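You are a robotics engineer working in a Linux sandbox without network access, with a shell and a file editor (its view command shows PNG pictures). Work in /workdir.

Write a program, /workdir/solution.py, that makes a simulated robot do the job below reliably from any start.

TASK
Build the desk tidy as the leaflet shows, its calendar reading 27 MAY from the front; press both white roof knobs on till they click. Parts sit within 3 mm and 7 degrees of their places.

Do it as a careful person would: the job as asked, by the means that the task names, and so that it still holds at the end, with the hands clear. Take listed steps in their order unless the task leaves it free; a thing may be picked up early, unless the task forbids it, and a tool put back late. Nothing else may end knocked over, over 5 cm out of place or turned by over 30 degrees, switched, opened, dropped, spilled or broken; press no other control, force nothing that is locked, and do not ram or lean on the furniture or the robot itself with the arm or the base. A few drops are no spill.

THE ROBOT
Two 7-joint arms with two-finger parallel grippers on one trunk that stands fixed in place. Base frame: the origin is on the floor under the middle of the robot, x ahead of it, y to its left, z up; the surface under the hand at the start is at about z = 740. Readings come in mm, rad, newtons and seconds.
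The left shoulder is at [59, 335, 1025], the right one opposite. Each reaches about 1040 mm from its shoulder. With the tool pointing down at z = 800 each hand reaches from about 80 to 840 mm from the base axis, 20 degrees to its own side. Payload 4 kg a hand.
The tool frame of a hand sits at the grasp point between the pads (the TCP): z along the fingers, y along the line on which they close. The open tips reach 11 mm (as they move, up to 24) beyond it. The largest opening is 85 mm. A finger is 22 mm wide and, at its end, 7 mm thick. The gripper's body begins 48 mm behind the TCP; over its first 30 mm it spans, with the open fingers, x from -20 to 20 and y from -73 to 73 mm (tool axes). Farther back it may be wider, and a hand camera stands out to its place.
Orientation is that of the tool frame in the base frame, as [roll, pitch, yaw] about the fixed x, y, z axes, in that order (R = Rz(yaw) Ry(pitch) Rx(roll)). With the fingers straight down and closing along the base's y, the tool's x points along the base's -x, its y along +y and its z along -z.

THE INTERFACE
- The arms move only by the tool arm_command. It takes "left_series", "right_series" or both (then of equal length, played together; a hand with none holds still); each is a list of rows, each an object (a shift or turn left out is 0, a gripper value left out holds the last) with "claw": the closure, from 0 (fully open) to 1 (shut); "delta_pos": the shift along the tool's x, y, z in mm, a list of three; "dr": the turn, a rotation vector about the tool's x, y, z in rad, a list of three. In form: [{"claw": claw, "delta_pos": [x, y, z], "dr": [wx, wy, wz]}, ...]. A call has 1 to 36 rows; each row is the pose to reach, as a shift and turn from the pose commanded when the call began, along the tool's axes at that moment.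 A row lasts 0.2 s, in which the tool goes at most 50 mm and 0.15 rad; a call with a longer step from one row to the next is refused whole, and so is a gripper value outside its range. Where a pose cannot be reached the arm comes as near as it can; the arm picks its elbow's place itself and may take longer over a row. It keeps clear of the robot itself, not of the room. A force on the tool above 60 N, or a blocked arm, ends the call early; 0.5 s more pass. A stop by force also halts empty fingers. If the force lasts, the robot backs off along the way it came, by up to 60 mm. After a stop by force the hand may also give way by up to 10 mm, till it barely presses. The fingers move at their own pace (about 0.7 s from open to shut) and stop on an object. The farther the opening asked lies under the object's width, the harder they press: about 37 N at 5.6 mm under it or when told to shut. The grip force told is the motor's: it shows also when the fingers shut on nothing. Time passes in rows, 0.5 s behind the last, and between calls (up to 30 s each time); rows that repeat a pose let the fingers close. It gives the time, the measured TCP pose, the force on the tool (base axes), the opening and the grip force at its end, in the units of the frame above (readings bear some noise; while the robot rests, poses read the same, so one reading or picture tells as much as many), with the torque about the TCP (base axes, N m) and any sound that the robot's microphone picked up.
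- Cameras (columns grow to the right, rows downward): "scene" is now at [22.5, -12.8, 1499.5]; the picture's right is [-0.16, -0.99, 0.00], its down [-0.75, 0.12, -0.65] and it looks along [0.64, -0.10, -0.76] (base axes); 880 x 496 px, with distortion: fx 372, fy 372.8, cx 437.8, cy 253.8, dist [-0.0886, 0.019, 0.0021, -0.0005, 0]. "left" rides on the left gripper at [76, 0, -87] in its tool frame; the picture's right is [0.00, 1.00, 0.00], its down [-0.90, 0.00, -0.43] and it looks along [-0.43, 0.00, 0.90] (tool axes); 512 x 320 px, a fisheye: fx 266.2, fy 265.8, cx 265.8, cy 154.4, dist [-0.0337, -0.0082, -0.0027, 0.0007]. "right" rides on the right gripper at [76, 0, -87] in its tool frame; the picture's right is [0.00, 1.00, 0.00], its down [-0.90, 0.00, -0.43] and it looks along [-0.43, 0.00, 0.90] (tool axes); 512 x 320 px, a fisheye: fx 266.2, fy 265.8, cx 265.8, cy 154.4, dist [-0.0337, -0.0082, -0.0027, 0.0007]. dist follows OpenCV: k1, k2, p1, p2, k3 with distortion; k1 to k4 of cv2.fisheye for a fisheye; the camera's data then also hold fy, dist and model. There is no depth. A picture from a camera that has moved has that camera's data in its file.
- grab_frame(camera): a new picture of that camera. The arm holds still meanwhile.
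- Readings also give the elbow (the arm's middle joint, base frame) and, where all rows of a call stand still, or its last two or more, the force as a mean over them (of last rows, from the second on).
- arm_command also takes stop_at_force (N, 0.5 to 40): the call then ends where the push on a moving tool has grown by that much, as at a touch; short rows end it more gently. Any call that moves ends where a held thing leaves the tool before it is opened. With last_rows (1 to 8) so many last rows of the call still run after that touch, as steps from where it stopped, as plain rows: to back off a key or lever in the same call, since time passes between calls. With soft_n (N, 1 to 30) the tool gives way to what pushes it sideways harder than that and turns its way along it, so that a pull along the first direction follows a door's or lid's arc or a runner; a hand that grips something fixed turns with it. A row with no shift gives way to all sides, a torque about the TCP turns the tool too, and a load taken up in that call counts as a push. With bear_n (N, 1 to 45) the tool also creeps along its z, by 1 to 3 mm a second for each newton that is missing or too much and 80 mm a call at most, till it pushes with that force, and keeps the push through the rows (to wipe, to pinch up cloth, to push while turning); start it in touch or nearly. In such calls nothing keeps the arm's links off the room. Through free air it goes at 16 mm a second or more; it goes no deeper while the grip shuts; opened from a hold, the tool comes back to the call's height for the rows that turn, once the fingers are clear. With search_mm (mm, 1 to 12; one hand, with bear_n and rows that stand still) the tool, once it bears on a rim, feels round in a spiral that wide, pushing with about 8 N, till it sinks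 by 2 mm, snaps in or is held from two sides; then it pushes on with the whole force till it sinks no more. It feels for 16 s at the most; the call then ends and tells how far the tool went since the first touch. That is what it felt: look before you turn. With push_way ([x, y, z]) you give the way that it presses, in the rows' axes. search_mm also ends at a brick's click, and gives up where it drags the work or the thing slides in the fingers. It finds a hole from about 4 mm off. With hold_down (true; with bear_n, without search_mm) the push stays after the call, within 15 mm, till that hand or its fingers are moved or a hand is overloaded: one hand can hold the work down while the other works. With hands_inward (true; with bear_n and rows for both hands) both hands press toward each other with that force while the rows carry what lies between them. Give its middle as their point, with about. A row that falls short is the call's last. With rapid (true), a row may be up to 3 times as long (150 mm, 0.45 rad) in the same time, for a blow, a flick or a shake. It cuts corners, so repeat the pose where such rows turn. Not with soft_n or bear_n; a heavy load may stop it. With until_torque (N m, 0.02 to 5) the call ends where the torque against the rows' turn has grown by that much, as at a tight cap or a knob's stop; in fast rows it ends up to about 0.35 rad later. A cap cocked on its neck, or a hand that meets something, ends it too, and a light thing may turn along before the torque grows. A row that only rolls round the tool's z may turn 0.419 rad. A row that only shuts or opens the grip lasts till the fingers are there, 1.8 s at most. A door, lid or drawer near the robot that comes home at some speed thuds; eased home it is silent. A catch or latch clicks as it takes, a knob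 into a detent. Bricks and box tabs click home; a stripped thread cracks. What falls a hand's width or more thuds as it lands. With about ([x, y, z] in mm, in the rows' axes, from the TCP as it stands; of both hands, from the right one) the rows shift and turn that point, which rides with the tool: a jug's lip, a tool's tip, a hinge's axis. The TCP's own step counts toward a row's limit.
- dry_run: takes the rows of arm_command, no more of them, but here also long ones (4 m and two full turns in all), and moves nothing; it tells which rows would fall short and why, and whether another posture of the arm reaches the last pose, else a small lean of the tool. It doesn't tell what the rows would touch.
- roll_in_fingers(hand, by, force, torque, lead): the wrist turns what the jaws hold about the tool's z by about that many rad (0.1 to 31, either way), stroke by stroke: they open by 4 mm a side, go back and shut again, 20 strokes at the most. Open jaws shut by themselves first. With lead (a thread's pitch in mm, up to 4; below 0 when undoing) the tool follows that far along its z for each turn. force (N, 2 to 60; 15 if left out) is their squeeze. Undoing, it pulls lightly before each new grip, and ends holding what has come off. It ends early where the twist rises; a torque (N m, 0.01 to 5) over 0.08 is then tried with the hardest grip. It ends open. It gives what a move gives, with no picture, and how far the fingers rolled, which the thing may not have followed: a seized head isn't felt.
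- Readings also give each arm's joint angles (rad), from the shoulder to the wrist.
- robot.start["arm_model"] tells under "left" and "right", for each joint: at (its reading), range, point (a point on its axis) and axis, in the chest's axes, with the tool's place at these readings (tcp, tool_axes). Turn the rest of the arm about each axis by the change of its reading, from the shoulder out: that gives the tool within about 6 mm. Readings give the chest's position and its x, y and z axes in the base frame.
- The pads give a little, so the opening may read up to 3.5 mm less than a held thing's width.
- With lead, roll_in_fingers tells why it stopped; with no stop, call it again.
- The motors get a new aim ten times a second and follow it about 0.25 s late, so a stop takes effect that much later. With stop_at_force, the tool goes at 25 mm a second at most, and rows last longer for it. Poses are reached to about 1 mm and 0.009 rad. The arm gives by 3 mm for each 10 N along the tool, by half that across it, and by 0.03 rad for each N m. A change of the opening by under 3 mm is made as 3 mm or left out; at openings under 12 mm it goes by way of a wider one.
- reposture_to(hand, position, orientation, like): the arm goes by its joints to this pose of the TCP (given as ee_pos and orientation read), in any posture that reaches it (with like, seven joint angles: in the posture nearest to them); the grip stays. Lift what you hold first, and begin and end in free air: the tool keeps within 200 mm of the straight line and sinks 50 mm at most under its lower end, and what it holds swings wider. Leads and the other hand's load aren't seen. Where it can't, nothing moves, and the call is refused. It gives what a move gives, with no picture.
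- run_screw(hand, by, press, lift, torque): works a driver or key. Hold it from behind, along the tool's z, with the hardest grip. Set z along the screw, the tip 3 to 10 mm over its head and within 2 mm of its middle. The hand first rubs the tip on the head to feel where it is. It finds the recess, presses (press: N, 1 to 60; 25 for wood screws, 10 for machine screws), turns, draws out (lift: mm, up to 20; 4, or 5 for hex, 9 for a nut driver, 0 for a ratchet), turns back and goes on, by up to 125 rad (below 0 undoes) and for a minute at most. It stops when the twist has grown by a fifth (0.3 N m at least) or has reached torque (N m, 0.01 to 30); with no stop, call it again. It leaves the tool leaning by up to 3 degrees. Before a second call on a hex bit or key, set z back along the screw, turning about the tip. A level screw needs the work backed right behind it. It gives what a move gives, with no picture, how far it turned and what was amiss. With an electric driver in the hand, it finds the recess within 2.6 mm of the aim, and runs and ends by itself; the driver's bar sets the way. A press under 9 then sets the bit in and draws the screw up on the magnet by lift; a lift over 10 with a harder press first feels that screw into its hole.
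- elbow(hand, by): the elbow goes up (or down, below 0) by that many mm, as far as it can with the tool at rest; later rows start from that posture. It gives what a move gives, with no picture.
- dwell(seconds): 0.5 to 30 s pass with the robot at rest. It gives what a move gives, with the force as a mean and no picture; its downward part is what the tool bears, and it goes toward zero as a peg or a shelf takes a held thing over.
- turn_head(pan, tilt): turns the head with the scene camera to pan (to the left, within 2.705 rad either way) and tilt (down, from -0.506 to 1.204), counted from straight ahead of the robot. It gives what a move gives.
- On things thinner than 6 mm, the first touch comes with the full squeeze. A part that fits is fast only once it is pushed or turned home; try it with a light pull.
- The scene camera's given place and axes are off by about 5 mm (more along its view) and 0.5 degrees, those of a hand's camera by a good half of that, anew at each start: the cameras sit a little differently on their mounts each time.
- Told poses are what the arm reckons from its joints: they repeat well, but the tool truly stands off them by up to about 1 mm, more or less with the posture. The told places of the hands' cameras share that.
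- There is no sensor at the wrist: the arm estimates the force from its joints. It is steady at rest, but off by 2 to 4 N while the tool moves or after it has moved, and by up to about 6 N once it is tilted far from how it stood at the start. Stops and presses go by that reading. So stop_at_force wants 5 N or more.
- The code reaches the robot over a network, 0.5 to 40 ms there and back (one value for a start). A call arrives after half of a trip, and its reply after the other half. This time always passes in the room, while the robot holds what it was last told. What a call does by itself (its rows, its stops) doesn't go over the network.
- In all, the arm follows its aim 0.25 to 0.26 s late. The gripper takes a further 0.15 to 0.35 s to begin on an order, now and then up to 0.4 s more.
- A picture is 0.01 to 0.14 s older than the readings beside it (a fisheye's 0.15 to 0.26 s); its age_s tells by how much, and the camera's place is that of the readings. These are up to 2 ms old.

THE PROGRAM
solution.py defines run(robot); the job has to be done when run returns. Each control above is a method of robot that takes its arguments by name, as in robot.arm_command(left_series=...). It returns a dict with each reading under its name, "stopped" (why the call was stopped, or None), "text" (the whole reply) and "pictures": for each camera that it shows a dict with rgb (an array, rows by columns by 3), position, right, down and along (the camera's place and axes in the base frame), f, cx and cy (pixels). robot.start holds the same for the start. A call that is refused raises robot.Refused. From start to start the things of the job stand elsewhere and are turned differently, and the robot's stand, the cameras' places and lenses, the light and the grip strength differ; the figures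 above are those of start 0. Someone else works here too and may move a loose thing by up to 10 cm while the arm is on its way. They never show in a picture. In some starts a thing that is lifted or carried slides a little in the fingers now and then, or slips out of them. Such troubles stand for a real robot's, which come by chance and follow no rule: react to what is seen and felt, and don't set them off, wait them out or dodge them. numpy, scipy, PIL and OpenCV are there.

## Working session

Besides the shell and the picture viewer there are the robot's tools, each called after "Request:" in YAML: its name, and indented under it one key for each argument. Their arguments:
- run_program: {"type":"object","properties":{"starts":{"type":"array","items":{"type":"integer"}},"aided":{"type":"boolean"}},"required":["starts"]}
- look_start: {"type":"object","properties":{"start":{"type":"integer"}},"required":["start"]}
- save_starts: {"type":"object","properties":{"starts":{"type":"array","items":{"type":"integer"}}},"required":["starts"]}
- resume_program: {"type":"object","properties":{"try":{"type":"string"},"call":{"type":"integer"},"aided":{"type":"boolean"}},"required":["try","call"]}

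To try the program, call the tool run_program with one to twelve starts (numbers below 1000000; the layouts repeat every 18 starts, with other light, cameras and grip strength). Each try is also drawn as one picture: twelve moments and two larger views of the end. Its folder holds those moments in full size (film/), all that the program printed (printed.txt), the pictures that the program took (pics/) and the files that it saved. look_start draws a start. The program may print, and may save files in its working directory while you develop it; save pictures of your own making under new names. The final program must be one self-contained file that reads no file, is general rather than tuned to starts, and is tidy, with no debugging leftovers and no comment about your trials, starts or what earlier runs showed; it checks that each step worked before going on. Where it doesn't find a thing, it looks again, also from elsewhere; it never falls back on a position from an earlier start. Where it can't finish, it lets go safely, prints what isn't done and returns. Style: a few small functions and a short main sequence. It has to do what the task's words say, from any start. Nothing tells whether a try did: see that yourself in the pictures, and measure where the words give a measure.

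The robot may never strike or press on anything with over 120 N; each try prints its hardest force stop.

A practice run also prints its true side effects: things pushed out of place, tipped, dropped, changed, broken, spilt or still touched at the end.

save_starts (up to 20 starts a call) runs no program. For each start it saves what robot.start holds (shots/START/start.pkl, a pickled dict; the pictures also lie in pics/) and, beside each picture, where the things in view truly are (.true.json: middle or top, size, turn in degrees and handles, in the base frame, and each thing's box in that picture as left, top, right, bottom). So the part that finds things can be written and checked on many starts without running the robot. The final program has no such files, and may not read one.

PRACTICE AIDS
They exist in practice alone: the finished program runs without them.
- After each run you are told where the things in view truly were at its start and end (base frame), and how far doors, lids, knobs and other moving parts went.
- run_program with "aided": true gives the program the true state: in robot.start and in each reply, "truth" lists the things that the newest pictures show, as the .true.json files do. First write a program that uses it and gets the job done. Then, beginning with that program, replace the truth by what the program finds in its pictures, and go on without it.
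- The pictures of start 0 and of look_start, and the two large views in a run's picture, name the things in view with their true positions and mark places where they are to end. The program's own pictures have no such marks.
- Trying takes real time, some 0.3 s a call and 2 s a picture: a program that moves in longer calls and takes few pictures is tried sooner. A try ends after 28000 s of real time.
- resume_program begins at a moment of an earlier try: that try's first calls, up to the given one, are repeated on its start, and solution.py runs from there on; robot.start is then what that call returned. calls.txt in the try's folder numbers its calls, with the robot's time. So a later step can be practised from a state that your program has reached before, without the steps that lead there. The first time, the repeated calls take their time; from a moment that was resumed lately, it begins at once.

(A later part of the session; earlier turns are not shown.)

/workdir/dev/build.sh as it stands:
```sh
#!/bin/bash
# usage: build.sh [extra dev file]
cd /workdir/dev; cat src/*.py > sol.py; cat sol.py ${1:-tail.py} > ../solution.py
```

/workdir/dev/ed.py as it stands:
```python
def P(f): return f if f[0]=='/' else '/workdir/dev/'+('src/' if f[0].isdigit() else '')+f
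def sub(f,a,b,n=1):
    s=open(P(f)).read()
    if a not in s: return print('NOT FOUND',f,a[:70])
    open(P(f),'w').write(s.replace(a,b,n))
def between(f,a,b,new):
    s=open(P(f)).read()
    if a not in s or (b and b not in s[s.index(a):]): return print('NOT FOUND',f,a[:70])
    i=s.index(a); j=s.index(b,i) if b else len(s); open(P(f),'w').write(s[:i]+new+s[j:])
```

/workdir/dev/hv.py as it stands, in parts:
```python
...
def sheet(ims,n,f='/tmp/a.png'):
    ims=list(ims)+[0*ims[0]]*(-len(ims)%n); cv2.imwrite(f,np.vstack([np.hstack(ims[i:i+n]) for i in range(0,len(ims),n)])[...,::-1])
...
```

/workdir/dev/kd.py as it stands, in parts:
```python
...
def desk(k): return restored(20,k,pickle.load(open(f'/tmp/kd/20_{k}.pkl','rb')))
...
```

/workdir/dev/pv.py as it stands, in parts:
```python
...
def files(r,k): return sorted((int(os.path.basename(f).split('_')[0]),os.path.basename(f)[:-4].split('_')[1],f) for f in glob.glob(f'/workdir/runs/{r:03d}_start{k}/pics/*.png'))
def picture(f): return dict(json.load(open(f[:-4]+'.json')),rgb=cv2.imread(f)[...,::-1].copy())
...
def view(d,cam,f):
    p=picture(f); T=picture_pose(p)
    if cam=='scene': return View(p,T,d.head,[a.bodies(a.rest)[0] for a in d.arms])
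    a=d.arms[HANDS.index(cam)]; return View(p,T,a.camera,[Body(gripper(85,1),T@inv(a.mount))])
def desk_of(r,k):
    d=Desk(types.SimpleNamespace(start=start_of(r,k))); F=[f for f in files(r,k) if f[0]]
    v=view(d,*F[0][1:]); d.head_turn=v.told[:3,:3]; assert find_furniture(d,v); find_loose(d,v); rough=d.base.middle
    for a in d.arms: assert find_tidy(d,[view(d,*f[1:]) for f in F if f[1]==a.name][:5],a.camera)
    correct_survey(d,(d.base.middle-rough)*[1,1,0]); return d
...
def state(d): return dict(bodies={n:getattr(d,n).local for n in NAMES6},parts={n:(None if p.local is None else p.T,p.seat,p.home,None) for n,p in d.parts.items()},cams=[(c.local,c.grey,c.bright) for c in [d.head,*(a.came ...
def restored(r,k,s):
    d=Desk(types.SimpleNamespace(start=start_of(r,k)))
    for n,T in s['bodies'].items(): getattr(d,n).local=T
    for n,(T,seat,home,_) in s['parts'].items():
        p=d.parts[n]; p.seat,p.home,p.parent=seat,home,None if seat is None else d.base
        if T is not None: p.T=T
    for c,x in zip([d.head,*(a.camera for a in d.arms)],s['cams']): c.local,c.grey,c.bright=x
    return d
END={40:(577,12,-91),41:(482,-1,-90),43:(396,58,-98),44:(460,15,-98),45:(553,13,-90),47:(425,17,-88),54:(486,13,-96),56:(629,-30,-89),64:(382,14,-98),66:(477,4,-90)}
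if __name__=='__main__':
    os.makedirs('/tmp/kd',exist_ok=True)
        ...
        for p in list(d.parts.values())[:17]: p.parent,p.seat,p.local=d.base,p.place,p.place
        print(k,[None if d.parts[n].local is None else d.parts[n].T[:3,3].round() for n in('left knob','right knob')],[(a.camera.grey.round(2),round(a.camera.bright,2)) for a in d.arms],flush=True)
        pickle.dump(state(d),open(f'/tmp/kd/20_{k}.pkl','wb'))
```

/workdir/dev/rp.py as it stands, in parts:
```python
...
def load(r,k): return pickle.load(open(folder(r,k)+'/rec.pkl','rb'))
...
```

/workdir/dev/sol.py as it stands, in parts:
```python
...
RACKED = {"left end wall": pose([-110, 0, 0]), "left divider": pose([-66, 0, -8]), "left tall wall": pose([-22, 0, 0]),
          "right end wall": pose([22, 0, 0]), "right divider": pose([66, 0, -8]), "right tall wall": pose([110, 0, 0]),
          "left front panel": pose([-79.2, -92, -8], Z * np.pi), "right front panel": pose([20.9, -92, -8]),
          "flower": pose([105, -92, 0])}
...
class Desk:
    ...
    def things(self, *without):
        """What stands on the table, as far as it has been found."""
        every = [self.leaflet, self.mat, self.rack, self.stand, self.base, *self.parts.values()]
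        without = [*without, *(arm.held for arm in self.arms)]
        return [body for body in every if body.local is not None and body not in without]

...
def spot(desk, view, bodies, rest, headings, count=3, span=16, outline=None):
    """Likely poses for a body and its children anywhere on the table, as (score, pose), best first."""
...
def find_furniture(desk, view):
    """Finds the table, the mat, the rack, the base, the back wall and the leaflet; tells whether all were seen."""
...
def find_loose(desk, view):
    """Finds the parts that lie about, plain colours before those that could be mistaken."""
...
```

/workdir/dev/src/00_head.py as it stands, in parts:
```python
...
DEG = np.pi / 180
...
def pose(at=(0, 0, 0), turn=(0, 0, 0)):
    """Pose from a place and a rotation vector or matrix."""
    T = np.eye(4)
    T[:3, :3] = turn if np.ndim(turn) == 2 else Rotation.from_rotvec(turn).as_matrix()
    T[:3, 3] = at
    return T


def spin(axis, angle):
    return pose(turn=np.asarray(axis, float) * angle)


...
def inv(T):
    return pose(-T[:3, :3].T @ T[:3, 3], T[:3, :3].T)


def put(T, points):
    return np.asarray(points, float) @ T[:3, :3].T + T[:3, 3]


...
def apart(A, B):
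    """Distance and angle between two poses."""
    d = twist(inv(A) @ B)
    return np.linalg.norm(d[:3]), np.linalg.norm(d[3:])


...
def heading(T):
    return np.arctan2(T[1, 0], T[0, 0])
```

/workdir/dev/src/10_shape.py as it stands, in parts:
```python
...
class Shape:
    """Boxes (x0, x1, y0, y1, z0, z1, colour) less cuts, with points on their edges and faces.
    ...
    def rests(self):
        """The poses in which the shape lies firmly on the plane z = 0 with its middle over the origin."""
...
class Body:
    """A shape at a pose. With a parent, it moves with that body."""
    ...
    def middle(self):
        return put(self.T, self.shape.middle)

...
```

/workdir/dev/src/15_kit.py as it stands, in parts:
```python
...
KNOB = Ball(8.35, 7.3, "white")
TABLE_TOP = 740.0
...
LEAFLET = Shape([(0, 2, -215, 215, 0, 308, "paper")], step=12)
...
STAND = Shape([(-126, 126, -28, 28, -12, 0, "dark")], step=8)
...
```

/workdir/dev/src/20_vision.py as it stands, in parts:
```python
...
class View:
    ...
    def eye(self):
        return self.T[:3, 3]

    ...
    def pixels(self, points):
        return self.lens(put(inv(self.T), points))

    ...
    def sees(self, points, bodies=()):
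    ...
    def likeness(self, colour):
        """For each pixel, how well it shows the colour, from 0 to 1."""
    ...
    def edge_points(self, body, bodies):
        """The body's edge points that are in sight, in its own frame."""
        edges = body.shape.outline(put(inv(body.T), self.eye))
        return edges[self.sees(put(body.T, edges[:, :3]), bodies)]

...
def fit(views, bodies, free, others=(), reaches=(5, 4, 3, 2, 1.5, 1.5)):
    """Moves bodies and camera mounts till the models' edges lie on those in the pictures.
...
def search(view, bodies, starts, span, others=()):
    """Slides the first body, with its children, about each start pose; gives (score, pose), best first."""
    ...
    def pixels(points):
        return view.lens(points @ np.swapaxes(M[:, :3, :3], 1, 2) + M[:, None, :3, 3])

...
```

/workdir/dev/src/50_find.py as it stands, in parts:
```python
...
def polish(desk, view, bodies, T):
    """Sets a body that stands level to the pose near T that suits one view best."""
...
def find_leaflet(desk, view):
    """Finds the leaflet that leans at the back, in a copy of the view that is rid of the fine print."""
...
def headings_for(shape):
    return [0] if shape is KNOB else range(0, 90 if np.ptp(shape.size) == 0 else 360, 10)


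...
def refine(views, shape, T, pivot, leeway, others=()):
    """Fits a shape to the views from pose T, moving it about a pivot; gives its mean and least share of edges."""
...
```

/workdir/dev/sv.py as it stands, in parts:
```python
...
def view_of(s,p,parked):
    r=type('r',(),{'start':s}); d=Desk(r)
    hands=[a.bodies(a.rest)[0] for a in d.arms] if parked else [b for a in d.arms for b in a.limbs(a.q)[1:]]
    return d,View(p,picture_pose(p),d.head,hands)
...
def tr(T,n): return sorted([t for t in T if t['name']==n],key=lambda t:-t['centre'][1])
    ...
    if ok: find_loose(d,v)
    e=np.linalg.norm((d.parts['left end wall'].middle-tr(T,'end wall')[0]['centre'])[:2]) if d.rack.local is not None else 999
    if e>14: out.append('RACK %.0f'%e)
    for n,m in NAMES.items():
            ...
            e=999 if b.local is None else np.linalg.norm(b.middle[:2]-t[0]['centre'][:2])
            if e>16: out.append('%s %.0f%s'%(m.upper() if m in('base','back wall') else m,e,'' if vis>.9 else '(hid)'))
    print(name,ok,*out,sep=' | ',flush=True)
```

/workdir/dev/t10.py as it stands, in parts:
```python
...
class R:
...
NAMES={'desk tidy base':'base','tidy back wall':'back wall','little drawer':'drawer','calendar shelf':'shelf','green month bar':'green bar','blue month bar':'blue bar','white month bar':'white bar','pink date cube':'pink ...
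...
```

```bash
cd /workdir; kill -- -$(cat /tmp/bash_jobs.1000/dfac0ced1f1c/pid) 2>/dev/null; for r in runs/00[5-9]* runs/01* runs/02*; do echo -n "$(basename $r):$(ls $r/pics | grep 'scene.png' | sed -n 2p | cut -c1-3) "; done; echo; ls shots | tr '\n' ' '
```

```text
005_start4: 006_start1:007 007_start17:008 007_start5:008 007_start6:008 008_start0:009 008_start1:009 008_start10:009 008_start11:008 008_start2:009 008_start3:009 008_start4:008 008_start5:009 008_start6:008 008_start7:009 008_start8:009 008_start9:009 009_start12:006 009_start2:006 009_start3:006 009_start7:006 010_start2:006 010_start3:006 010_start7:006 011_start0:006 011_start1:006 011_start5:006 012_start0:006 012_start1:006 012_start5:006 013_start0:006 013_start1:006 013_start5:006 013_start6:006 013_start7:006 013_start8:006 014_start0:006 014_start1:006 014_start12:006 014_start2:006 014_start3:006 014_start5:006 014_start7:006 014_start9:006 015_start18:006 015_start19:006 015_start20:006 015_start21:006 015_start22:006 015_start23:006 015_start24:006 015_start25:006 015_start26:006 015_start27:006 018_start28:006 018_start29:006 018_start30:006 018_start31:006 019_start32:006 019_start33:006 019_start34:006 019_start35:006 019_start36:006 019_start37:006 019_start38:006 019_start39:006 019_start42:006 019_start46:006 019_start48:006 019_start49:006 020_start40:006 020_start41:006 020_start43:006 020_start44:006 020_start45:006 020_start47:006 020_start52:006 020_start54:006 020_start56:006 020_start64:006 020_start66:006 020_start67:006 
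0 1 10 100 101 102 103 104 105 106 107 108 109 11 110 111 112 113 114 115 116 117 118 119 12 120 121 122 123 124 125 126 127 128 129 13 130 131 132 133 134 135 136 137 138 139 14 15 16 17 2 200 201 202 203 204 205 206 207 208 209 210 211 212 213 214 215 216 217 218 219 220 221 222 223 224 225 226 227 228 229 230 231 232 233 234 235 236 237 238 239 240 241 242 243 244 245 246 247 248 249 250 251 252 253 254 255 256 257 258 259 3 4 40 41 43 44 45 47 5 52 54 56 6 64 66 67 7 8 9 
```

```bash
cd /workdir/dev; cat > t28.py <<'E'
from sv import *
import pv,glob,re,os
KNOBS={0:[(543,-436),(929,-332)],1:[(492,-516),(607,-450)],2:[(704,-537),(869,-403)],3:[(444,-147),(444,12)],4:[(515,-400),(804,-108)],5:[(539,-390),(701,-420)],6:[(575,-305),(764,-125)],7:[(531,-361),(781,-357)],8:[(805,-74),(863,-317)],9:[(444,-266),(333,-173)],10:[(664,-380),(420,-124)],11:[(596,-188),(517,-129)],12:[(1042,-431),(939,-386)],13:[(755,-122),(580,-335)],14:[(550,-345),(753,-362)],15:[(492,-377),(670,-397)],16:[(604,-212),(690,-422)],17:[(636,-342),(655,-236)]}
def parked():
    seen={}
    for r in sorted(glob.glob('/workdir/runs/0*')):
        n,k=map(int,re.findall(r'(\d+)_start(\d+)',r)[0]); fs=sorted(glob.glob(r+'/pics/*_scene.png'))
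        if n>=7 and len(fs)>1: seen[k]=fs[1]
    for k in sorted(seen):
        T=[]
        for j in range(k%18,260,18):
            if os.path.exists(f'/workdir/shots/{j}'):
                t=json.load(open(f'/workdir/shots/{j}/pics/000_scene.true.json'))['things']; have={x['name'] for x in T}; T+=[x for x in t if x['name'] not in have]
        yield k,R(k%18).start,pv.picture(seen[k]),T
def report(k,d,T,loose=True):
    out=[]; ew=tr(T,'end wall')
    for n,m in NAMES.items():
        b=d.base if m=='base' else d.parts[m]; t=tr(T,n)
        if t and (loose or m in('base','back wall')):
            e=999 if b.local is None else np.linalg.norm(b.middle[:2]-t[0]['centre'][:2])
            if e>24: out.append('%s %.0f'%(m.upper() if m in('base','back wall') else m,e))
    for xy in KNOBS[k%18]*loose:
        e=min(999 if d.parts[n].local is None else np.linalg.norm(d.parts[n].T[:2,3]-xy) for n in('left knob','right knob'))
        if e>26: out.append('knob%s'%(xy,))
    e=np.linalg.norm((d.parts['left end wall'].middle-ew[0]['centre'])[:2]) if d.rack.local is not None and ew else 999
    if e>24: out.append('RACK %.0f'%e)
    if out: print(k,k%18,*out,[None if d.parts[n].local is None else d.parts[n].T[:2,3].astype(int).tolist() for n in('left knob','right knob')],sep=' | ',flush=True)
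if __name__=='__main__':
  os.makedirs('/tmp/fu',exist_ok=True)
  for i,(k,s,p,T) in enumerate(parked()):
    if i%2!=int(sys.argv[1]): continue
    d,v=view_of(s,p,True)
    if len(sys.argv)>2:
        st=pickle.load(open(f'/tmp/fu/{k}.pkl','rb')); d=pv.restored(0,k%18,st); v.camera=d.head; ok=True
    else:
        ok=find_furniture(d,v); pickle.dump(pv.state(d),open(f'/tmp/fu/{k}.pkl','wb'))
    if ok: find_loose(d,v)
    report(k,d,T)
E
time (OMP_NUM_THREADS=1 timeout 560 python3 t28.py 0 > /tmp/o0 2>&1 & OMP_NUM_THREADS=1 timeout 560 python3 t28.py 1 > /tmp/o1 2>&1; wait); cat /tmp/o0 /tmp/o1 | sort -t'|' -k2,2n | cut -c1-150; ls /tmp/fu | wc -l
```

```text
56 | 2 | BASE 136 | BACK WALL 117 | [[711, -535], [886, -402]]
22 | 4 | knob(804, -108) | [[522, -406], [385, 604]]
31 | 13 | knob(580, -335) | [[754, -118], [938, -261]]
49 | 13 | knob(580, -335) | [[755, -120], [934, -260]]
67 | 13 | knob(580, -335) | [[756, -112], [935, -252]]
33 | 15 | white bar 29 | [[502, -390], [687, -409]]
34 | 16 | knob(690, -422) | [[595, -202], [665, -401]]
52
real	8m38.701s
user	15m56.733s
sys	0m42.519s
```

```bash
cd /workdir/dev; cat > t29.py <<'E'
from t28 import *
from hv import crop,sheet
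ims=[]
for k,s,p,T in parked():
    if k not in (22,31,34,56): continue
    d,v=view_of(s,p,True); d=pv.restored(0,k%18,pickle.load(open(f'/tmp/fu/{k}.pkl','rb'))); v.camera=d.head
    im=np.clip(v.rgb,0,255).astype(np.uint8)[130:370,300:760]; lk=(np.dstack([v.likeness('white')]*3)*255).astype(np.uint8)[130:370,300:760]
    for a in (im,lk):
        a=cv2.resize(a,None,fx=2,fy=2,interpolation=cv2.INTER_CUBIC)
        for xy in KNOBS[k%18]:
            u=(v.pixels(np.array([[*xy,748.]]))[0]-[300,130])*2; cv2.circle(a,(int(u[0]),int(u[1])),16,(255,0,0),1)
        ims.append(a)
sheet(ims,2)
E
rm -f /tmp/a.png; python3 t29.py
```

```text
(no output)
```

View /tmp/a.png

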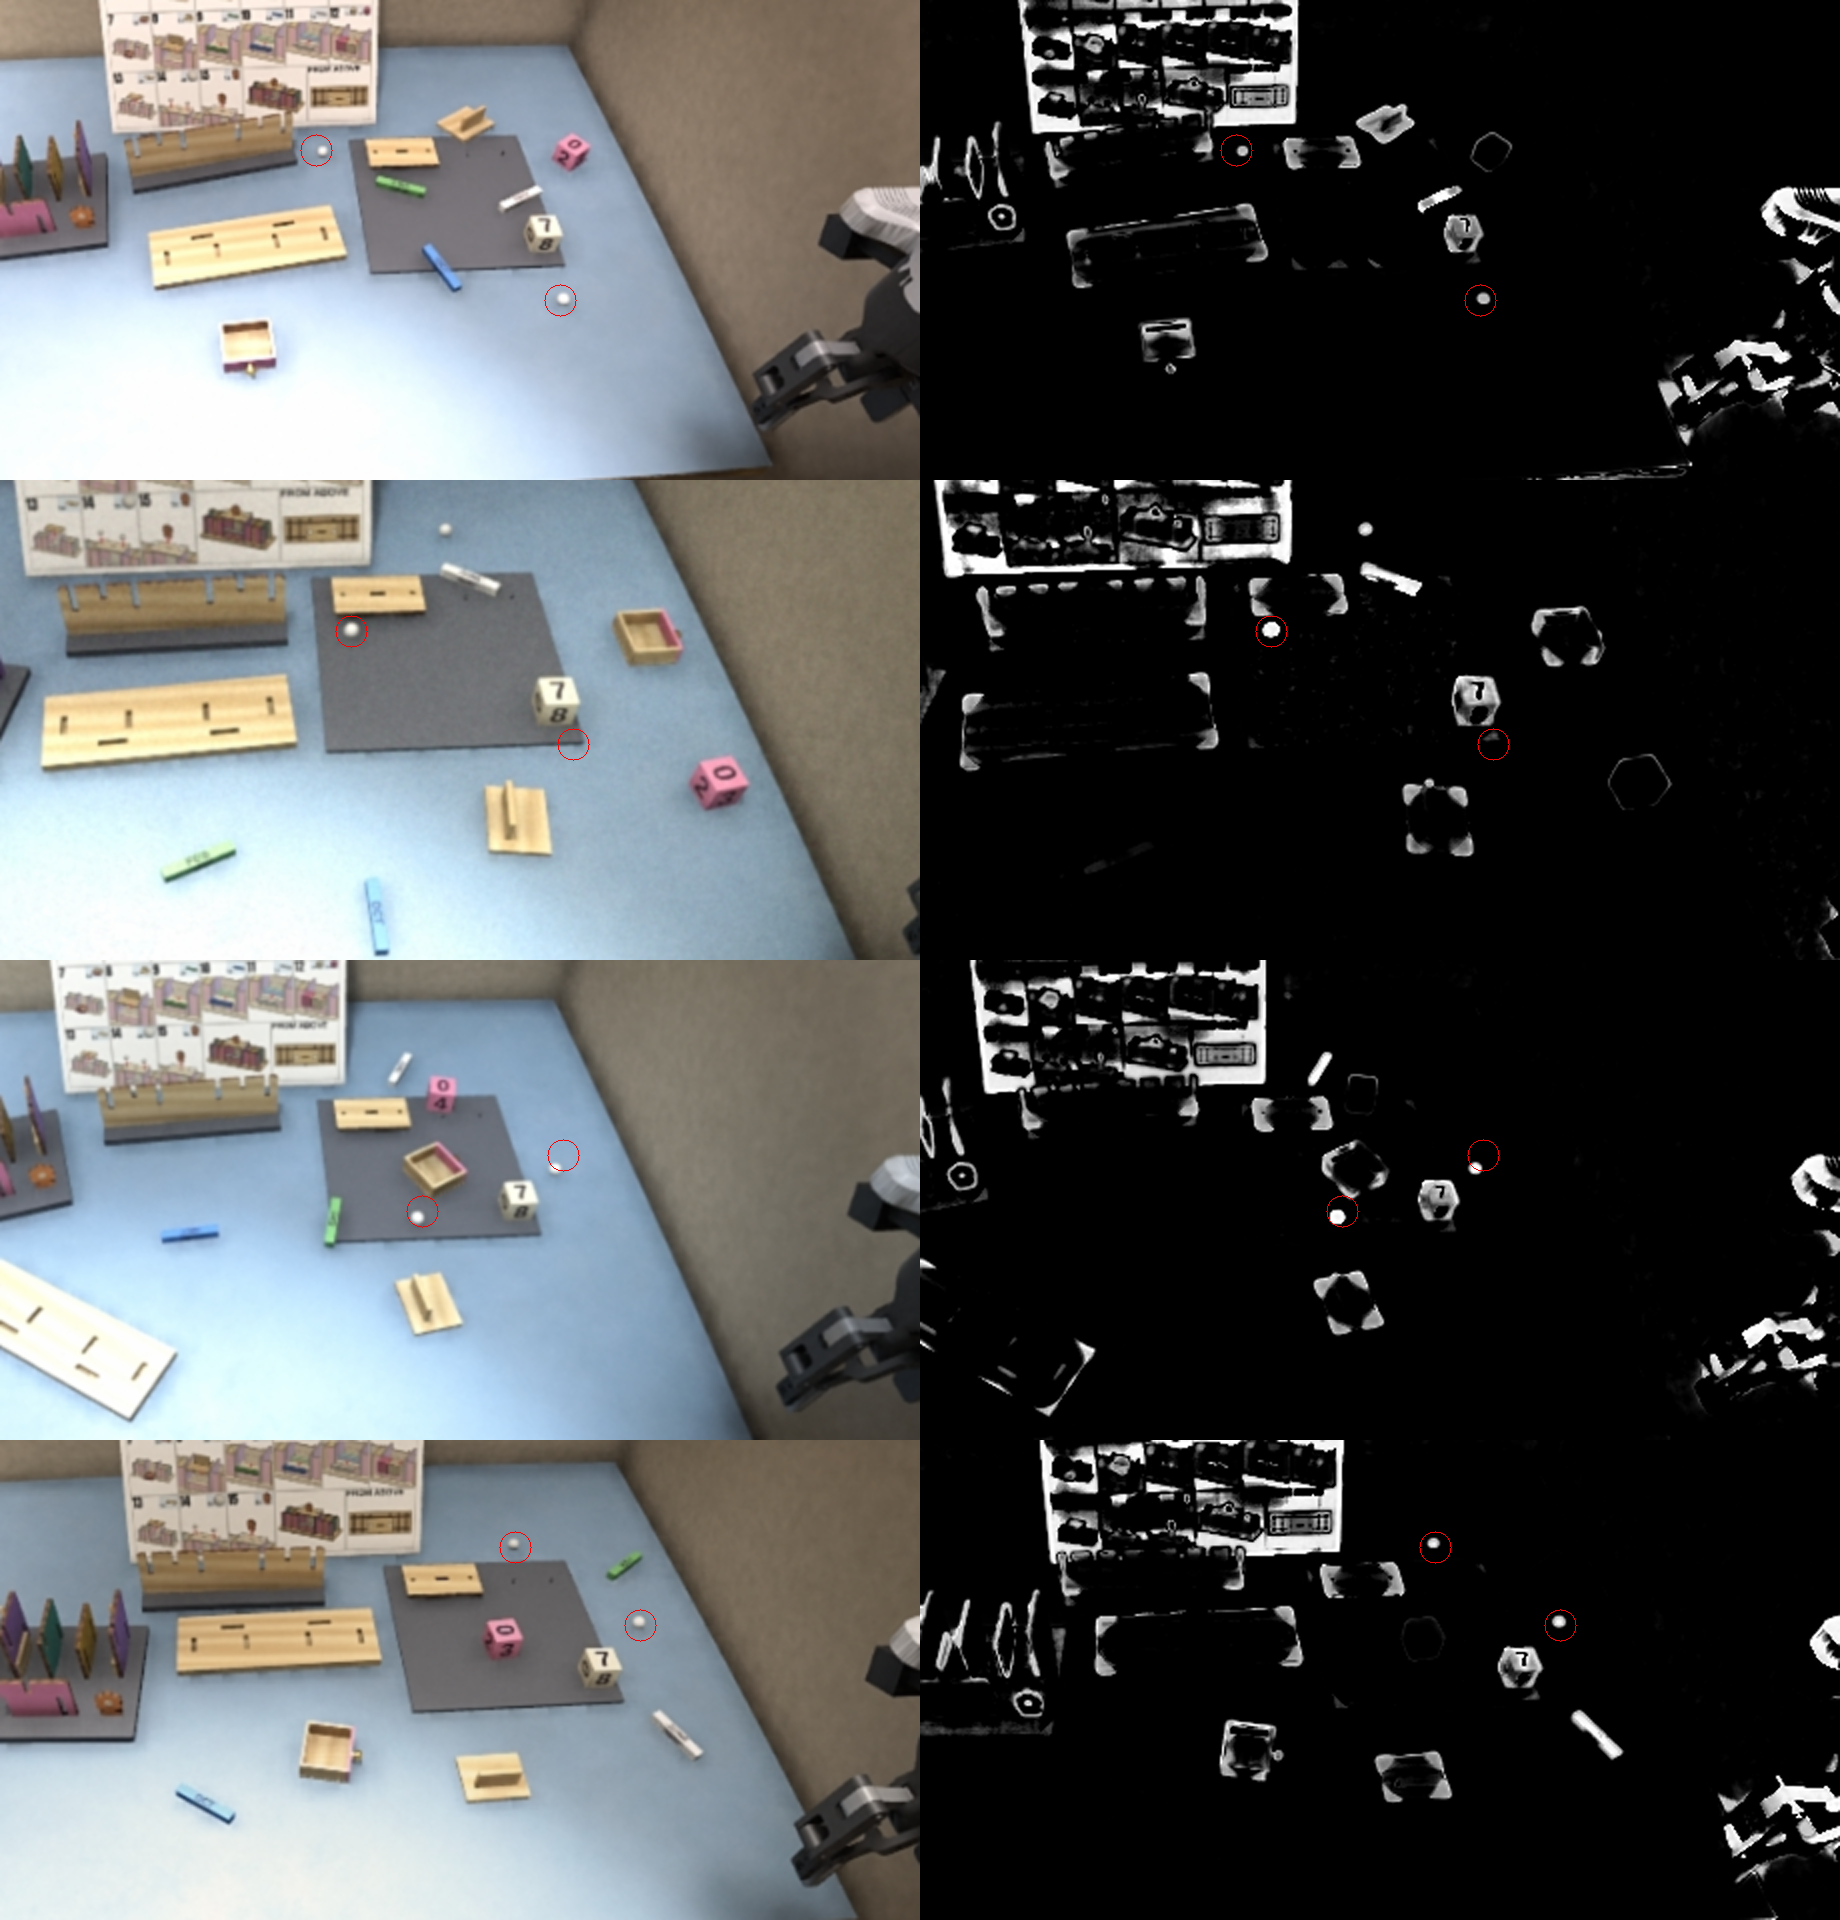

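```bash
cd /workdir/dev; sed -i 's/13:\[(755,-122),(580,-335)\]/13:[(755,-122),(936,-258)]/' t28.py; cat > t30.py <<'E'
from t28 import *
for i,(k,s,p,T) in enumerate(parked()):
    if i%2!=int(sys.argv[1]): continue
    d,v=view_of(s,p,True); d=pv.restored(0,k%18,pickle.load(open(f'/tmp/fu/{k}.pkl','rb'))); v.camera=d.head
    if k==22:
        print('leaf',d.leaflet.T[:3,3],heading(d.leaflet.T)/DEG, d.stand.T[:3,3]); print([(s,T[:3,3]) for s,T in spot(d,v,[d.parts['left knob']],KNOB.rests[0],[0],4)])
    wall=d.parts['back wall']; wall.local=d.base.local=d.stand.local=d.leaflet.local=None
    out=[]
    for n,bodies,h,hs in (('tidy back wall',[wall,Body(STAND,np.eye(4),wall)],12,range(-130,-50,4)),('desk tidy base',[d.base],13,range(0,180,4))):
        c=tr(T,n)[0]['centre'][:2]
        out.append([(round(float(s),2),int(np.linalg.norm(U[:2,3]-c))) for s,U in spot(d,v,bodies,pose(Z*h),hs,2,30)])
    print(k,k%18,*out,flush=True)
E
time (OMP_NUM_THREADS=1 timeout 560 python3 t30.py 0 > /tmp/o0 2>&1 & OMP_NUM_THREADS=1 timeout 560 python3 t30.py 1 > /tmp/o1 2>&1; wait); cat /tmp/o0 /tmp/o1 | sort -k2,2n | cut -c1-250
```

```text
0 0 [(0.41, 9), (0.13, 150)] [(0.41, 5), (0.29, 266)]
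18 0 [(0.42, 15), (0.06, 214)] [(0.57, 13), (0.26, 270)]
36 0 [(0.4, 10), (0.05, 224)] [(0.52, 6), (0.24, 270)]
54 0 [(0.43, 5), (0.05, 250)] [(0.49, 1), (0.24, 261)]
[(np.float64(0.2060362861831806), array([ 522.25, -406.85,  747.3 ])), (np.float64(0.17757473185149317), array([ 696.72, -401.39,  753.3 ])), (np.float64(0.17389598569992407), array([ 681.72, -365.32,  753.3 ])), (np.float64(0.16693815892246053), arr
leaf [894.63   3.23 716.3 ] -1.3414351652212366 [785.32  51.43 751.99]
1 1 [(0.45, 11), (0.29, 19)] [(0.47, 7), (0.27, 228)]
19 1 [(0.44, 8), (0.2, 116)] [(0.47, 3), (0.25, 230)]
37 1 [(0.44, 8), (0.21, 116)] [(0.41, 3), (0.25, 229)]
2 2 [(0.44, 3), (0.31, 127)] [(0.51, 5), (0.24, 124)]
20 2 [(0.43, 8), (0.34, 121)] [(0.53, 7), (0.26, 131)]
38 2 [(0.4, 13), (0.35, 119)] [(0.53, 9), (0.25, 170)]
56 2 [(0.32, 120), (0.32, 120)] [(0.52, 9), (0.25, 132)]
21 3 [(0.41, 14), (0.31, 126)] [(0.49, 8), (0.25, 143)]
3 3 [(0.43, 14), (0.31, 125)] [(0.5, 8), (0.27, 143)]
39 3 [(0.43, 6), (0.3, 131)] [(0.51, 3), (0.26, 143)]
22 4 [(0.41, 8), (0.32, 189)] [(0.46, 9), (0.25, 215)]
4 4 [(0.44, 7), (0.3, 186)] [(0.48, 3), (0.25, 226)]
40 4 [(0.43, 8), (0.3, 182)] [(0.48, 5), (0.26, 228)]
23 5 [(0.44, 9), (0.25, 213)] [(0.49, 7), (0.25, 257)]
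41 5 [(0.41, 8), (0.25, 212)] [(0.49, 3), (0.23, 256)]
5 5 [(0.44, 14), (0.24, 210)] [(0.49, 14), (0.25, 263)]
24 6 [(0.41, 7), (0.02, 268)] [(0.39, 4), (0.26, 304)]
42 6 [(0.42, 8), (0.02, 277)] [(0.41, 7), (0.26, 293)]
6 6 [(0.43, 5), (0.02, 280)] [(0.46, 5), (0.28, 305)]
25 7 [(0.46, 6), (0.16, 146)] [(0.5, 5), (0.25, 233)]
43 7 [(0.45, 5), (0.15, 150)] [(0.46, 7), (0.27, 225)]
7 7 [(0.44, 8), (0.04, 207)] [(0.44, 5), (0.25, 240)]
26 8 [(0.43, 5), (0.11, 268)] [(0.5, 0), (0.22, 278)]
44 8 [(0.44, 14), (0.1, 263)] [(0.4, 9), (0.23, 286)]
8 8 [(0.44, 10), (0.11, 265)] [(0.45, 4), (0.24, 281)]
27 9 [(0.43, 7), (0.29, 128)] [(0.49, 7), (0.26, 140)]
45 9 [(0.44, 5), (0.28, 132)] [(0.48, 1), (0.25, 133)]
9 9 [(0.39, 4), (0.3, 134)] [(0.51, 3), (0.24, 130)]
10 10 [(0.48, 8), (0.11, 145)] [(0.43, 4), (0.22, 350)]
28 10 [(0.47, 7), (0.12, 176)] [(0.38, 7), (0.24, 346)]
46 10 [(0.45, 7), (0.12, 158)] [(0.27, 7), (0.23, 350)]
64 10 [(0.45, 4), (0.13, 148)] [(0.31, 1), (0.22, 344)]
11 11 [(0.44, 4), (0.02, 317)] [(0.45, 5), (0.24, 308)]
29 11 [(0.43, 7), (0.16, 151)] [(0.31, 6), (0.23, 304)]
47 11 [(0.45, 10), (0.01, 282)] [(0.32, 4), (0.23, 311)]
12 12 [(0.44, 7), (0.05, 248)] [(0.43, 3), (0.26, 299)]
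30 12 [(0.43, 10), (0.06, 252)] [(0.44, 4), (0.27, 300)]
48 12 [(0.46, 7), (0.06, 251)] [(0.44, 3), (0.26, 303)]
66 12 [(0.4, 0), (0.05, 252)] [(0.39, 4), (0.26, 290)]
31 13 [(0.43, 11), (0.3, 144)] [(0.53, 6), (0.26, 196)]
49 13 [(0.46, 8), (0.31, 146)] [(0.56, 4), (0.28, 195)]
67 13 [(0.44, 12), (0.3, 149)] [(0.53, 10), (0.28, 194)]
32 14 [(0.48, 5), (0.23, 272)] [(0.48, 4), (0.26, 279)]
33 15 [(0.44, 18), (0.02, 201)] [(0.4, 14), (0.25, 269)]
34 16 [(0.36, 7), (0.15, 388)] [(0.35, 2), (0.23, 411)]
52 16 [(0.41, 7), (0.11, 129)] [(0.27, 0), (0.25, 424)]
17 17 [(0.42, 12), (0.15, 162)] [(0.41, 10), (0.28, 297)]
35 17 [(0.41, 7), (0.13, 274)] [(0.54, 7), (0.26, 289)]
real	1m8.685s
user	2m8.200s
sys	0m5.946s
```

```bash
cd /workdir/dev; cat > t31.py <<'E'
from t28 import *
rows=[]
for k,s,p,T in parked():
    st=pickle.load(open(f'/tmp/fu/{k}.pkl','rb'))['bodies']; L=st['leaflet']; M=inv(st['table'])@L
    rows.append((k%18,k,M[:3,3].round(),round(np.degrees(np.arctan2(-M[0,1],M[1,1]))),round(np.degrees(np.arccos(L[2,2])),1),[t['name'] for t in T if 'leaf' in t['name'] or 'sheet' in t['name']]))
for r in sorted(rows,key=lambda r:r[:2]): print(*r)
E
python3 t31.py
```

```text
0 0 [188.  19.  -4.] 1 29.7 []
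0 18 [189.  19.  -5.] 1 29.8 []
0 36 [189.  19.  -5.] 1 29.8 []
0 54 [189.  20.  -6.] -1 29.6 []
1 1 [181. 102.  -5.] -1 29.6 []
1 19 [176. 104.  -6.] 0 29.6 []
1 37 [175. 104.  -5.] -1 29.7 []
2 2 [195. -18.  -9.] -2 30.0 []
2 20 [192. -14.  -5.] 0 29.7 []
2 38 [189. -15.  -5.] 1 29.5 []
2 56 [192. -14.  -6.] -1 29.8 []
3 3 [182.  94.  -4.] -4 29.7 []
3 21 [172.  96.  -3.] -4 29.5 []
3 39 [181. 100.  -9.] -2 29.6 []
4 4 [201.  -5.  -9.] 0 29.3 []
4 22 [203. -12. -24.] -1 29.9 []
4 40 [199.  -1.  -4.] 0 29.8 []
5 5 [185.  80.  -8.] 1 29.6 []
5 23 [185.  80.  -8.] 1 29.7 []
5 41 [178.  77.  -7.] 0 29.5 []
6 6 [209.  -2. -11.] 0 29.7 []
6 24 [207.   0.  -7.] 0 30.0 []
6 42 [205.   3.  -9.] -2 29.4 []
7 7 [192.  -3. -10.] 0 29.6 []
7 25 [197.  -2. -12.] -1 29.6 []
7 43 [196.  -1.  -9.] -1 30.1 []
8 8 [164. 123.  -5.] 0 29.4 []
8 26 [163. 123.  -5.] 0 29.3 []
8 44 [161. 129.  -6.] -1 29.2 []
9 9 [203.  13. -13.] 2 29.3 []
9 27 [203.  12. -14.] 2 29.0 []
9 45 [195.  15.  -6.] 2 29.7 []
10 10 [205.   3.  -5.] 0 29.7 []
10 28 [204.  -0. -11.] 0 29.4 []
10 46 [206.  -2. -12.] 0 29.4 []
10 64 [201.  -3.  -9.] 0 29.6 []
11 11 [199.  -0.  -6.] 0 29.6 []
11 29 [205.  -1.  -9.] 0 30.0 []
11 47 [199.  -0.  -5.] 0 29.7 []
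12 12 [186.  80.  -6.] -8 29.3 []
12 30 [195.  77.  -5.] -3 29.6 []
12 48 [197.  77.  -8.] -3 29.6 []
12 66 [196.  78.  -9.] -3 30.0 []
13 31 [201. -10.  -9.] -1 29.1 []
13 49 [202. -11.  -9.] -1 29.4 []
13 67 [201.  -8.  -9.] -1 29.1 []
14 32 [200.  -1.  -8.] 2 29.4 []
15 33 [192. -10. -13.] -2 29.4 []
16 34 [168.   9.  -4.] -12 28.9 []
16 52 [199.   2.  -5.] 0 29.8 []
17 17 [186.  37.  -4.] 0 29.7 []
17 35 [187.  37.  -4.] 0 29.7 []
```

```bash
cd /workdir/dev; python3 - <<'E'
from ed import *
between('50_find.py','def find_leaflet(','def headings_for(','''def find_leaflet(desk, view):
    """Finds the leaflet that leans at the back, in a copy of the view that is rid of the fine print."""
    plain, leaflet, results = copy.copy(view), desk.leaflet, []
    plain.rgb = cv2.morphologyEx(view.rgb, cv2.MORPH_CLOSE, np.ones((13, 13)))
    plain.logs, plain.maps, others = np.log(plain.rgb + 4), {}, desk.things(leaflet)
    for x, y in itertools.product((160, 200), (-30, 50, 130)):
        starts = [desk.table.T @ pose([x, y, 0], Z * a * DEG) @ spin(Y, 29.5 * DEG) for a in range(-9, 10, 3)]
        T = search(plain, [leaflet], starts, 40, others)[0][1]
        results.append(refine([plain], LEAFLET, T, pose(T[:3, 3]), [8, 8, 0.1, 0.003, 0.01, 0.05], others))
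    leaflet.T = max(results, key=lambda result: result.edges).T


def spot_anew(desk, view, *groups):
    """Finds groups of bodies, each (bodies, height, headings, outline), at different places; tells whether all show."""
    found = [spot(desk, view, bodies, pose(Z * height), headings, 2 * len(groups), 30, outline)
             for bodies, height, headings, outline in groups]
    choices = [choice for choice in itertools.product(*found) if all(score > 0.03 for score, _ in choice)
               and all(apart(A, B)[0] > 70 for (_, A), (_, B) in itertools.combinations(choice, 2))]
    for (bodies, *_), (_, T) in zip(groups, max(choices, key=lambda choice: sum(s for s, _ in choice), default=())):
        polish(desk, view, bodies, T)
    return bool(choices)


def find_furniture(desk, view):
    """Finds the table, the mat, the rack, the base, the back wall and the leaflet; tells whether all were seen."""
    table, rack, wall = desk.table, desk.rack, desk.parts["back wall"]
    table.T = search(view, [table], [pose([x, y, TABLE_TOP]) for x in (570, 650, 730) for y in (-80, 0, 80)], 44)[0][1]
    fit([view], [table], {table: [20, 20, 0.1, 1e-4, 1e-4, 0.01], desk.head: [4, 4, 6, 0.008, 0.008, 0.008]})
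    racked = [Body(desk.parts[name].shape, T, rack) for name, T in RACKED.items()]
    load = Shape([(-120, 110, -92, 38, 0, 70, colour) for colour in ("teal", "purple", "yellow", "pink")])
    if not (spot_anew(desk, view, ([desk.mat], 0, range(-12, 13, 3), None))
            and spot_anew(desk, view, ([rack, *racked], 12, range(-135, -44, 5), load))):
        return False
    for name, body in zip(RACKED, racked):
        desk.parts[name].T = desk.parts[name].home = body.T
    if not spot_anew(desk, view, ([wall, Body(STAND, np.eye(4), wall)], 12, range(-130, -50, 4), None),
                     ([desk.base], 13, range(0, 180, 4), None)):
        return False
    desk.stand.T = wall.home = wall.T
    find_leaflet(desk, view)
    return True


''')
E
./build.sh; cat > t32.py <<'E'
from pv import *
from hv import crop,sheet
ims=[]
for k in (40,41,45,54):
    d=desk_of(20,k); L=d.leaflet; T0=L.T; vs=[]
    for i,cam,f in files(20,k):
        if 0<i<110 and cam!='scene':
            v=view(d,cam,f)
            if v.sees(put(T0,np.c_[np.zeros(21),np.linspace(-215,215,21),np.zeros(21)]),d.things(L)).sum()>4: vs.append(v)
    for v in vs[-3:]:
        im=np.clip(v.rgb,0,255).astype(np.uint8).copy()
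        for p in v.pixels(put(T0,v.edge_points(L,d.things())[:,:3])): cv2.circle(im,(int(p[0]),int(p[1])),1,(255,0,0),-1)
        ims.append(im)
    r=refine(vs,LEAFLET,T0,pose(T0[:3,3]),[8,8,8,.01,.02,.05],d.things(L))
    print(k,len(vs),T0[:3,3],r.T[:3,3],r.edges,np.degrees(np.arccos(r.T[2,2])))
sheet(ims,3)
E
rm -f /tmp/a.png; python3 t32.py
```

```text
40 12 [872.91  12.6  739.97] [867.9   12.42 742.38] 0.7552505543576972 31.546558967171144
41 1 [797.75 -13.04 739.97] [795.55 -11.53 742.55] 1.0 31.160921691554364
45 15 [769.53  28.26 739.98] [767.18  25.69 738.56] 0.7410735171261487 29.677053936648328
54 6 [861.76 -20.66 739.97] [857.32 -20.94 742.18] 0.7163028995205459 32.418111013655846
```

View /tmp/a.png

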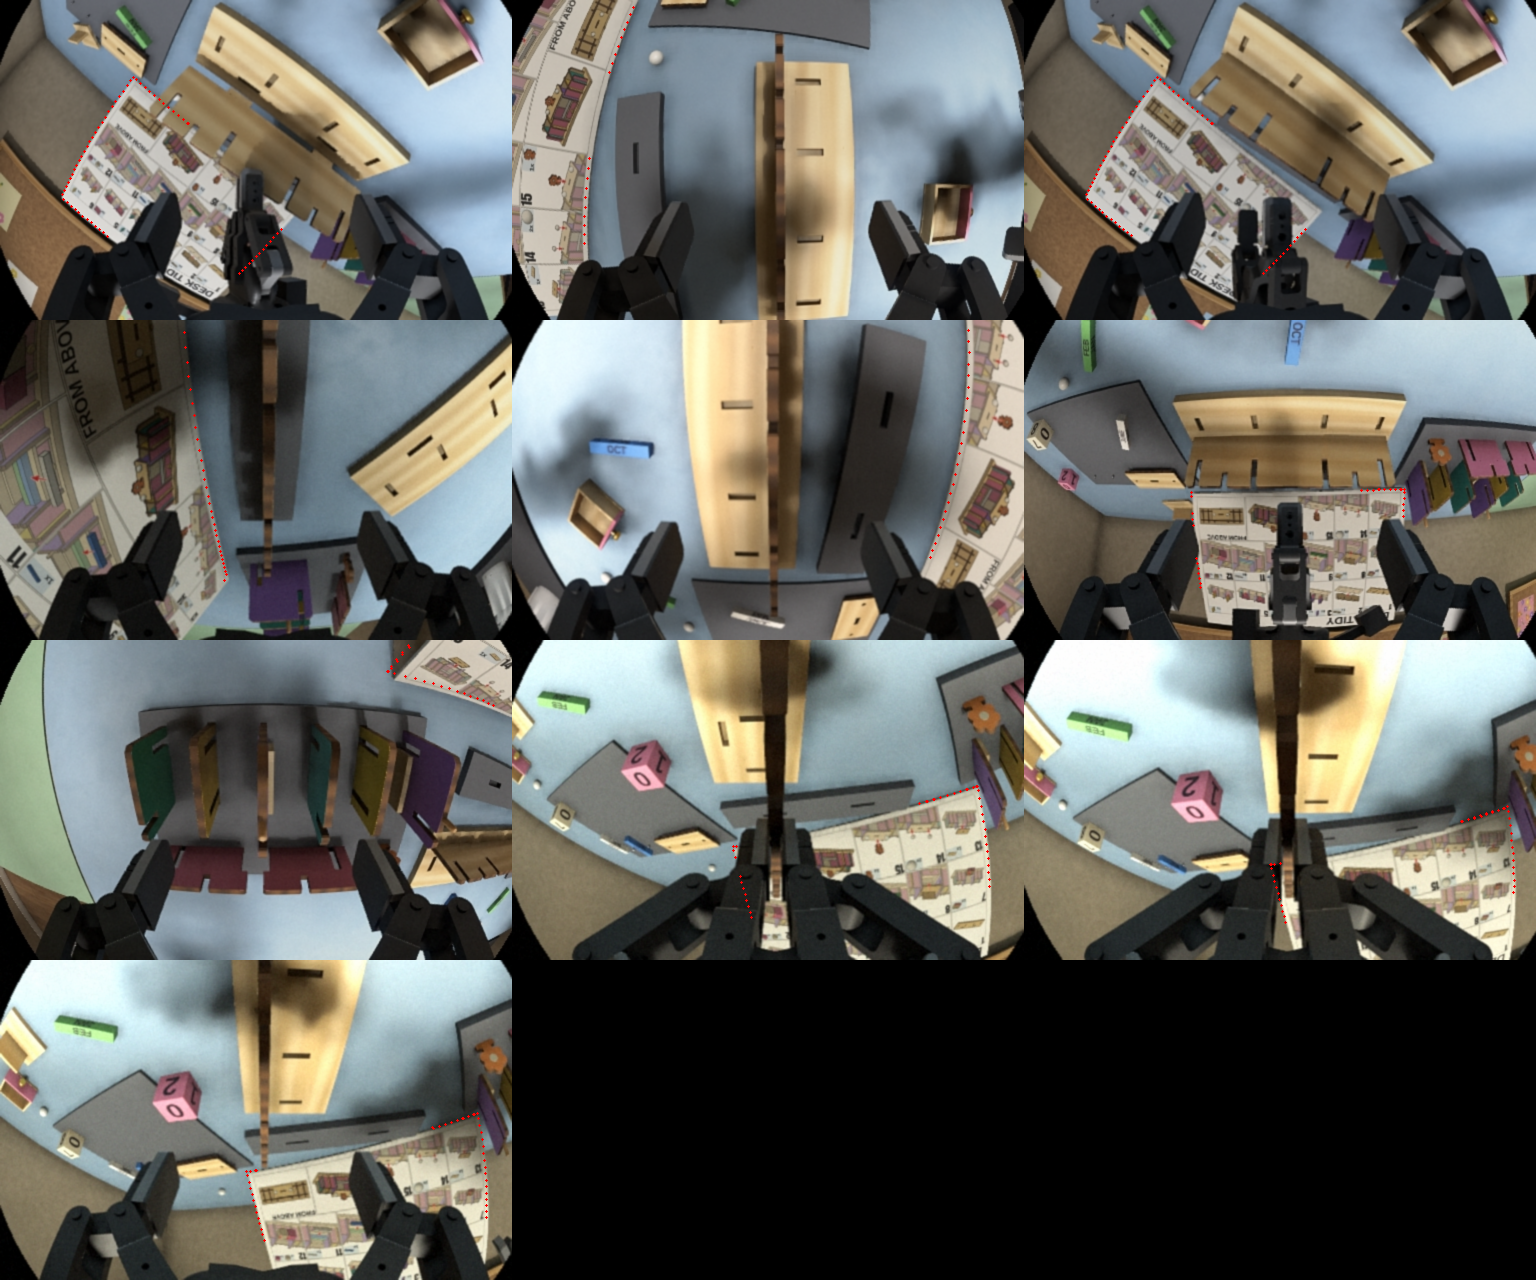

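```bash
cd /workdir/dev; cat mock.py; sed -i 's/^    report(k,d,T)$/    report(k,d,T); pickle.dump(pv.state(d),open(f"\/tmp\/fu\/all{k}.pkl","wb"))/' t28.py; cp sol.py /tmp/sol_t28.py; (OMP_NUM_THREADS=1 nohup python3 t28.py 0 > /tmp/o0 2>&1 &) ; (OMP_NUM_THREADS=1 nohup python3 t28.py 1 > /tmp/o1 2>&1 &); sleep 5; cat x2.py
```

```text
# kinematic mock: perfect vision, checks planning and travel
from t10 import *
import sol, traceback
class Refused(Exception): pass
class M:
    Refused=Refused
    def __init__(s,k):
        s.start=R(k if k<10 or k==11 else 108+k).start; s.st=dict(s.start); s.t=0; s.n=0; s.desk=None
    def setT(s,h,T):
        s.st[h+'_ee_pos']=T[:3,3]; s.st[h+'_orientation']=Rotation.from_matrix(T[:3,:3]).as_euler('xyz'); a=s.desk.arms[HANDS.index(h)]; q=a.posture(T)
        if np.isnan(q).any(): print('   UNREACHABLE',h,T[:3,3].round(),[f.name for f in traceback.extract_stack()[-6:-2]])
        else: s.st[h+'_joint angles']=q*a.signs
    def out(s): s.n+=1; return dict(s.st,stopped=None,text='')
    def reposture_to(s,hand,position,orientation,like):
        s.t+=.8+abs(np.array(like)-s.st[hand+'_joint angles']).max()/.32
        s.setT(hand,pose(position,Rotation.from_euler('xyz',orientation).as_matrix())); return s.out()
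    def arm_command(s,**kw):
        h=[h for h in HANDS if h+'_series' in kw][0]; rows=kw[h+'_series']; a=s.desk.arms[HANDS.index(h)]; s.t+=.5+.2*len(rows)
        s.setT(h,a.aim@pose(rows[-1]['delta_pos'],rows[-1].get('dr',(0,0,0))))
        if 'claw' in rows[-1]: s.st[h+'_grip_width']=85*(1-rows[-1]['claw']) or W[0]; s.t+=.7
        return s.out()
    def dwell(s,seconds): s.t+=seconds; return s.out()
W=[0]; DBG={}; import os; SKIP=[x for x in os.environ.get('ONLY','').split(',') if x]
def go(k,lay,verbose):
    m=M(k); d=Desk(m); m.desk=d
    sol.NOTE=lambda *w: print('  ',*[('%.1f'%x if isinstance(x,float) else x) for x in w]) if w[0] in verbose and (w[0]!='plan' or not w[8] or w[4] or max(w[10])>20) else None
    for a in d.arms: d.park(a)
    for n,T in lay.items(): (d.parts[n] if n in d.parts else getattr(d,n)).local=T
    for n in [*RACKED,'back wall']: d.parts[n].home=d.parts[n].T
    Desk.look=lambda s,a: (m.dwell(.5),None)[1]
    def sv(desk,arm):
        w=desk.other(arm)
        if arm.held:
            if w.aim is w.rest: print('   NO WATCHER',arm.held.name)
            elif 'watch' in verbose:
                e=(w.T@w.mount)[:3,3]-arm.held.middle; print('   watch',arm.held.name,'d %.0f'%np.linalg.norm(e),'face %.2f'%abs(unit(e)@arm.T[:3,1]),'up %.2f'%unit(e)[2])
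        return []
    sol.side_views=sv
    sol.recognise=sol.settle=sol.read_prints=lambda *a: True
    sol.hole_in=lambda *a:-Z
    sol.measure_tidy=lambda *a:1; sol.measure_held=lambda *a:None; sol.fit=lambda *a:[np.ones(30)]
    sol.search=lambda view,bodies,starts,*a:[(1,bodies[0].T)]
    th=sol.take_hold
    def t(arm,S,T,o,w): W[0]=w; r=th(arm,S,T,o,w); W[0]=0; return r
    sol.take_hold=t
    try:
        for p in d.parts.values():
            if SKIP and p.name not in SKIP and p.shape is not BACK_WALL: p.parent,p.seat,p.local=d.base,p.place,p.place; continue
            t0=time.time(); install(d,p)
            if p.shape is BACK_WALL: persist(d,'base',lambda:bring_round(d),5)
            if 'time' in verbose: print('  ',p.name,'sim %.0f cpu %.1f'%(m.t,time.time()-t0))
        print(k,'OK sim %.0f calls %d'%(m.t,m.n))
    except Trouble as e: print(k,'FAIL',p.name,e,[f.name+str(f.lineno) for f in traceback.extract_tb(e.__traceback__)][2:]); DBG.update(d=d,e=e)
    sol.take_hold=th
def layout(k):
    L=pickle.load(open(f'/tmp/lay{k}.pkl','rb')); K={p.name:p for p in kit()}; D=data(k) if k<10 or k==11 else None
    for n,m in NAMES.items() if D else ():
        t=truth(D,n)
        if t: L[m]=tpose(t[0],BASE if m=='base' else K[m].shape)
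    c=L['cream cube']; L['cream cube']=pose(c[:3,3],Z*(-np.pi/2+(heading(c)+np.pi/4)%(np.pi/2)-np.pi/4))@spin(X,-np.pi/2)
    L['roof'][2,3]=754
    return L
if __name__=='__main__':
    for k in map(int,sys.argv[2:]): go(k,layout(k),sys.argv[1].split(','))


def build(desk):
    P = desk.parts
    drop = int(desk.robot.start["left_ee_pos"][0] * 10) % 2
    for name in ["back wall", "left tall wall", "right tall wall", "roof", "left knob", *["right knob"] * (not drop), "flower"]:
        try:
            _install_few(desk, P[name])
        except Trouble as why:
            NOTE("TROUBLE", why)
            if "knob" not in name and name != "flower":
                raise
        if name == "back wall":
            persist(desk, "base", lambda: bring_round(desk), 5)
    for k in range(2 * drop):
        part = P["right knob"]
        NOTE("===== drop", k)
        for arm in desk.arms:
            if arm.held:
                put_away(desk, arm)
        try:
            step = pick_up(desk, part, find(desk, part))
            arm = step.arm
            arm.move(raised(arm.aim, 10 + 60 * k))
            arm.release()
            part.local, part.lost_at = None, part.middle
            NOTE("dropping at", part.lost_at)
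            arm.move(pose([-60, 30 * arm.side, 20]) @ arm.aim, step=10, width=40)
        except Mishap as why:
            NOTE("MISHAP", why)
        find(desk, part)
        NOTE("found at", part.middle)
        for view in views_of(desk, part.middle, 130, 4):
            NOTE("closeup", view.pixels(part.middle[None])[0])


def _install_few(desk, part):
    NOTE("=====", part.name)
    _L["states"][part.name] = len(_L["rec"]), _state(desk)
    if not persist(desk, part.name, lambda: attempt(desk, part), 2 if part.on == "roof" else 6):
        raise Trouble(f"the {part.name} would not go in its place")
```

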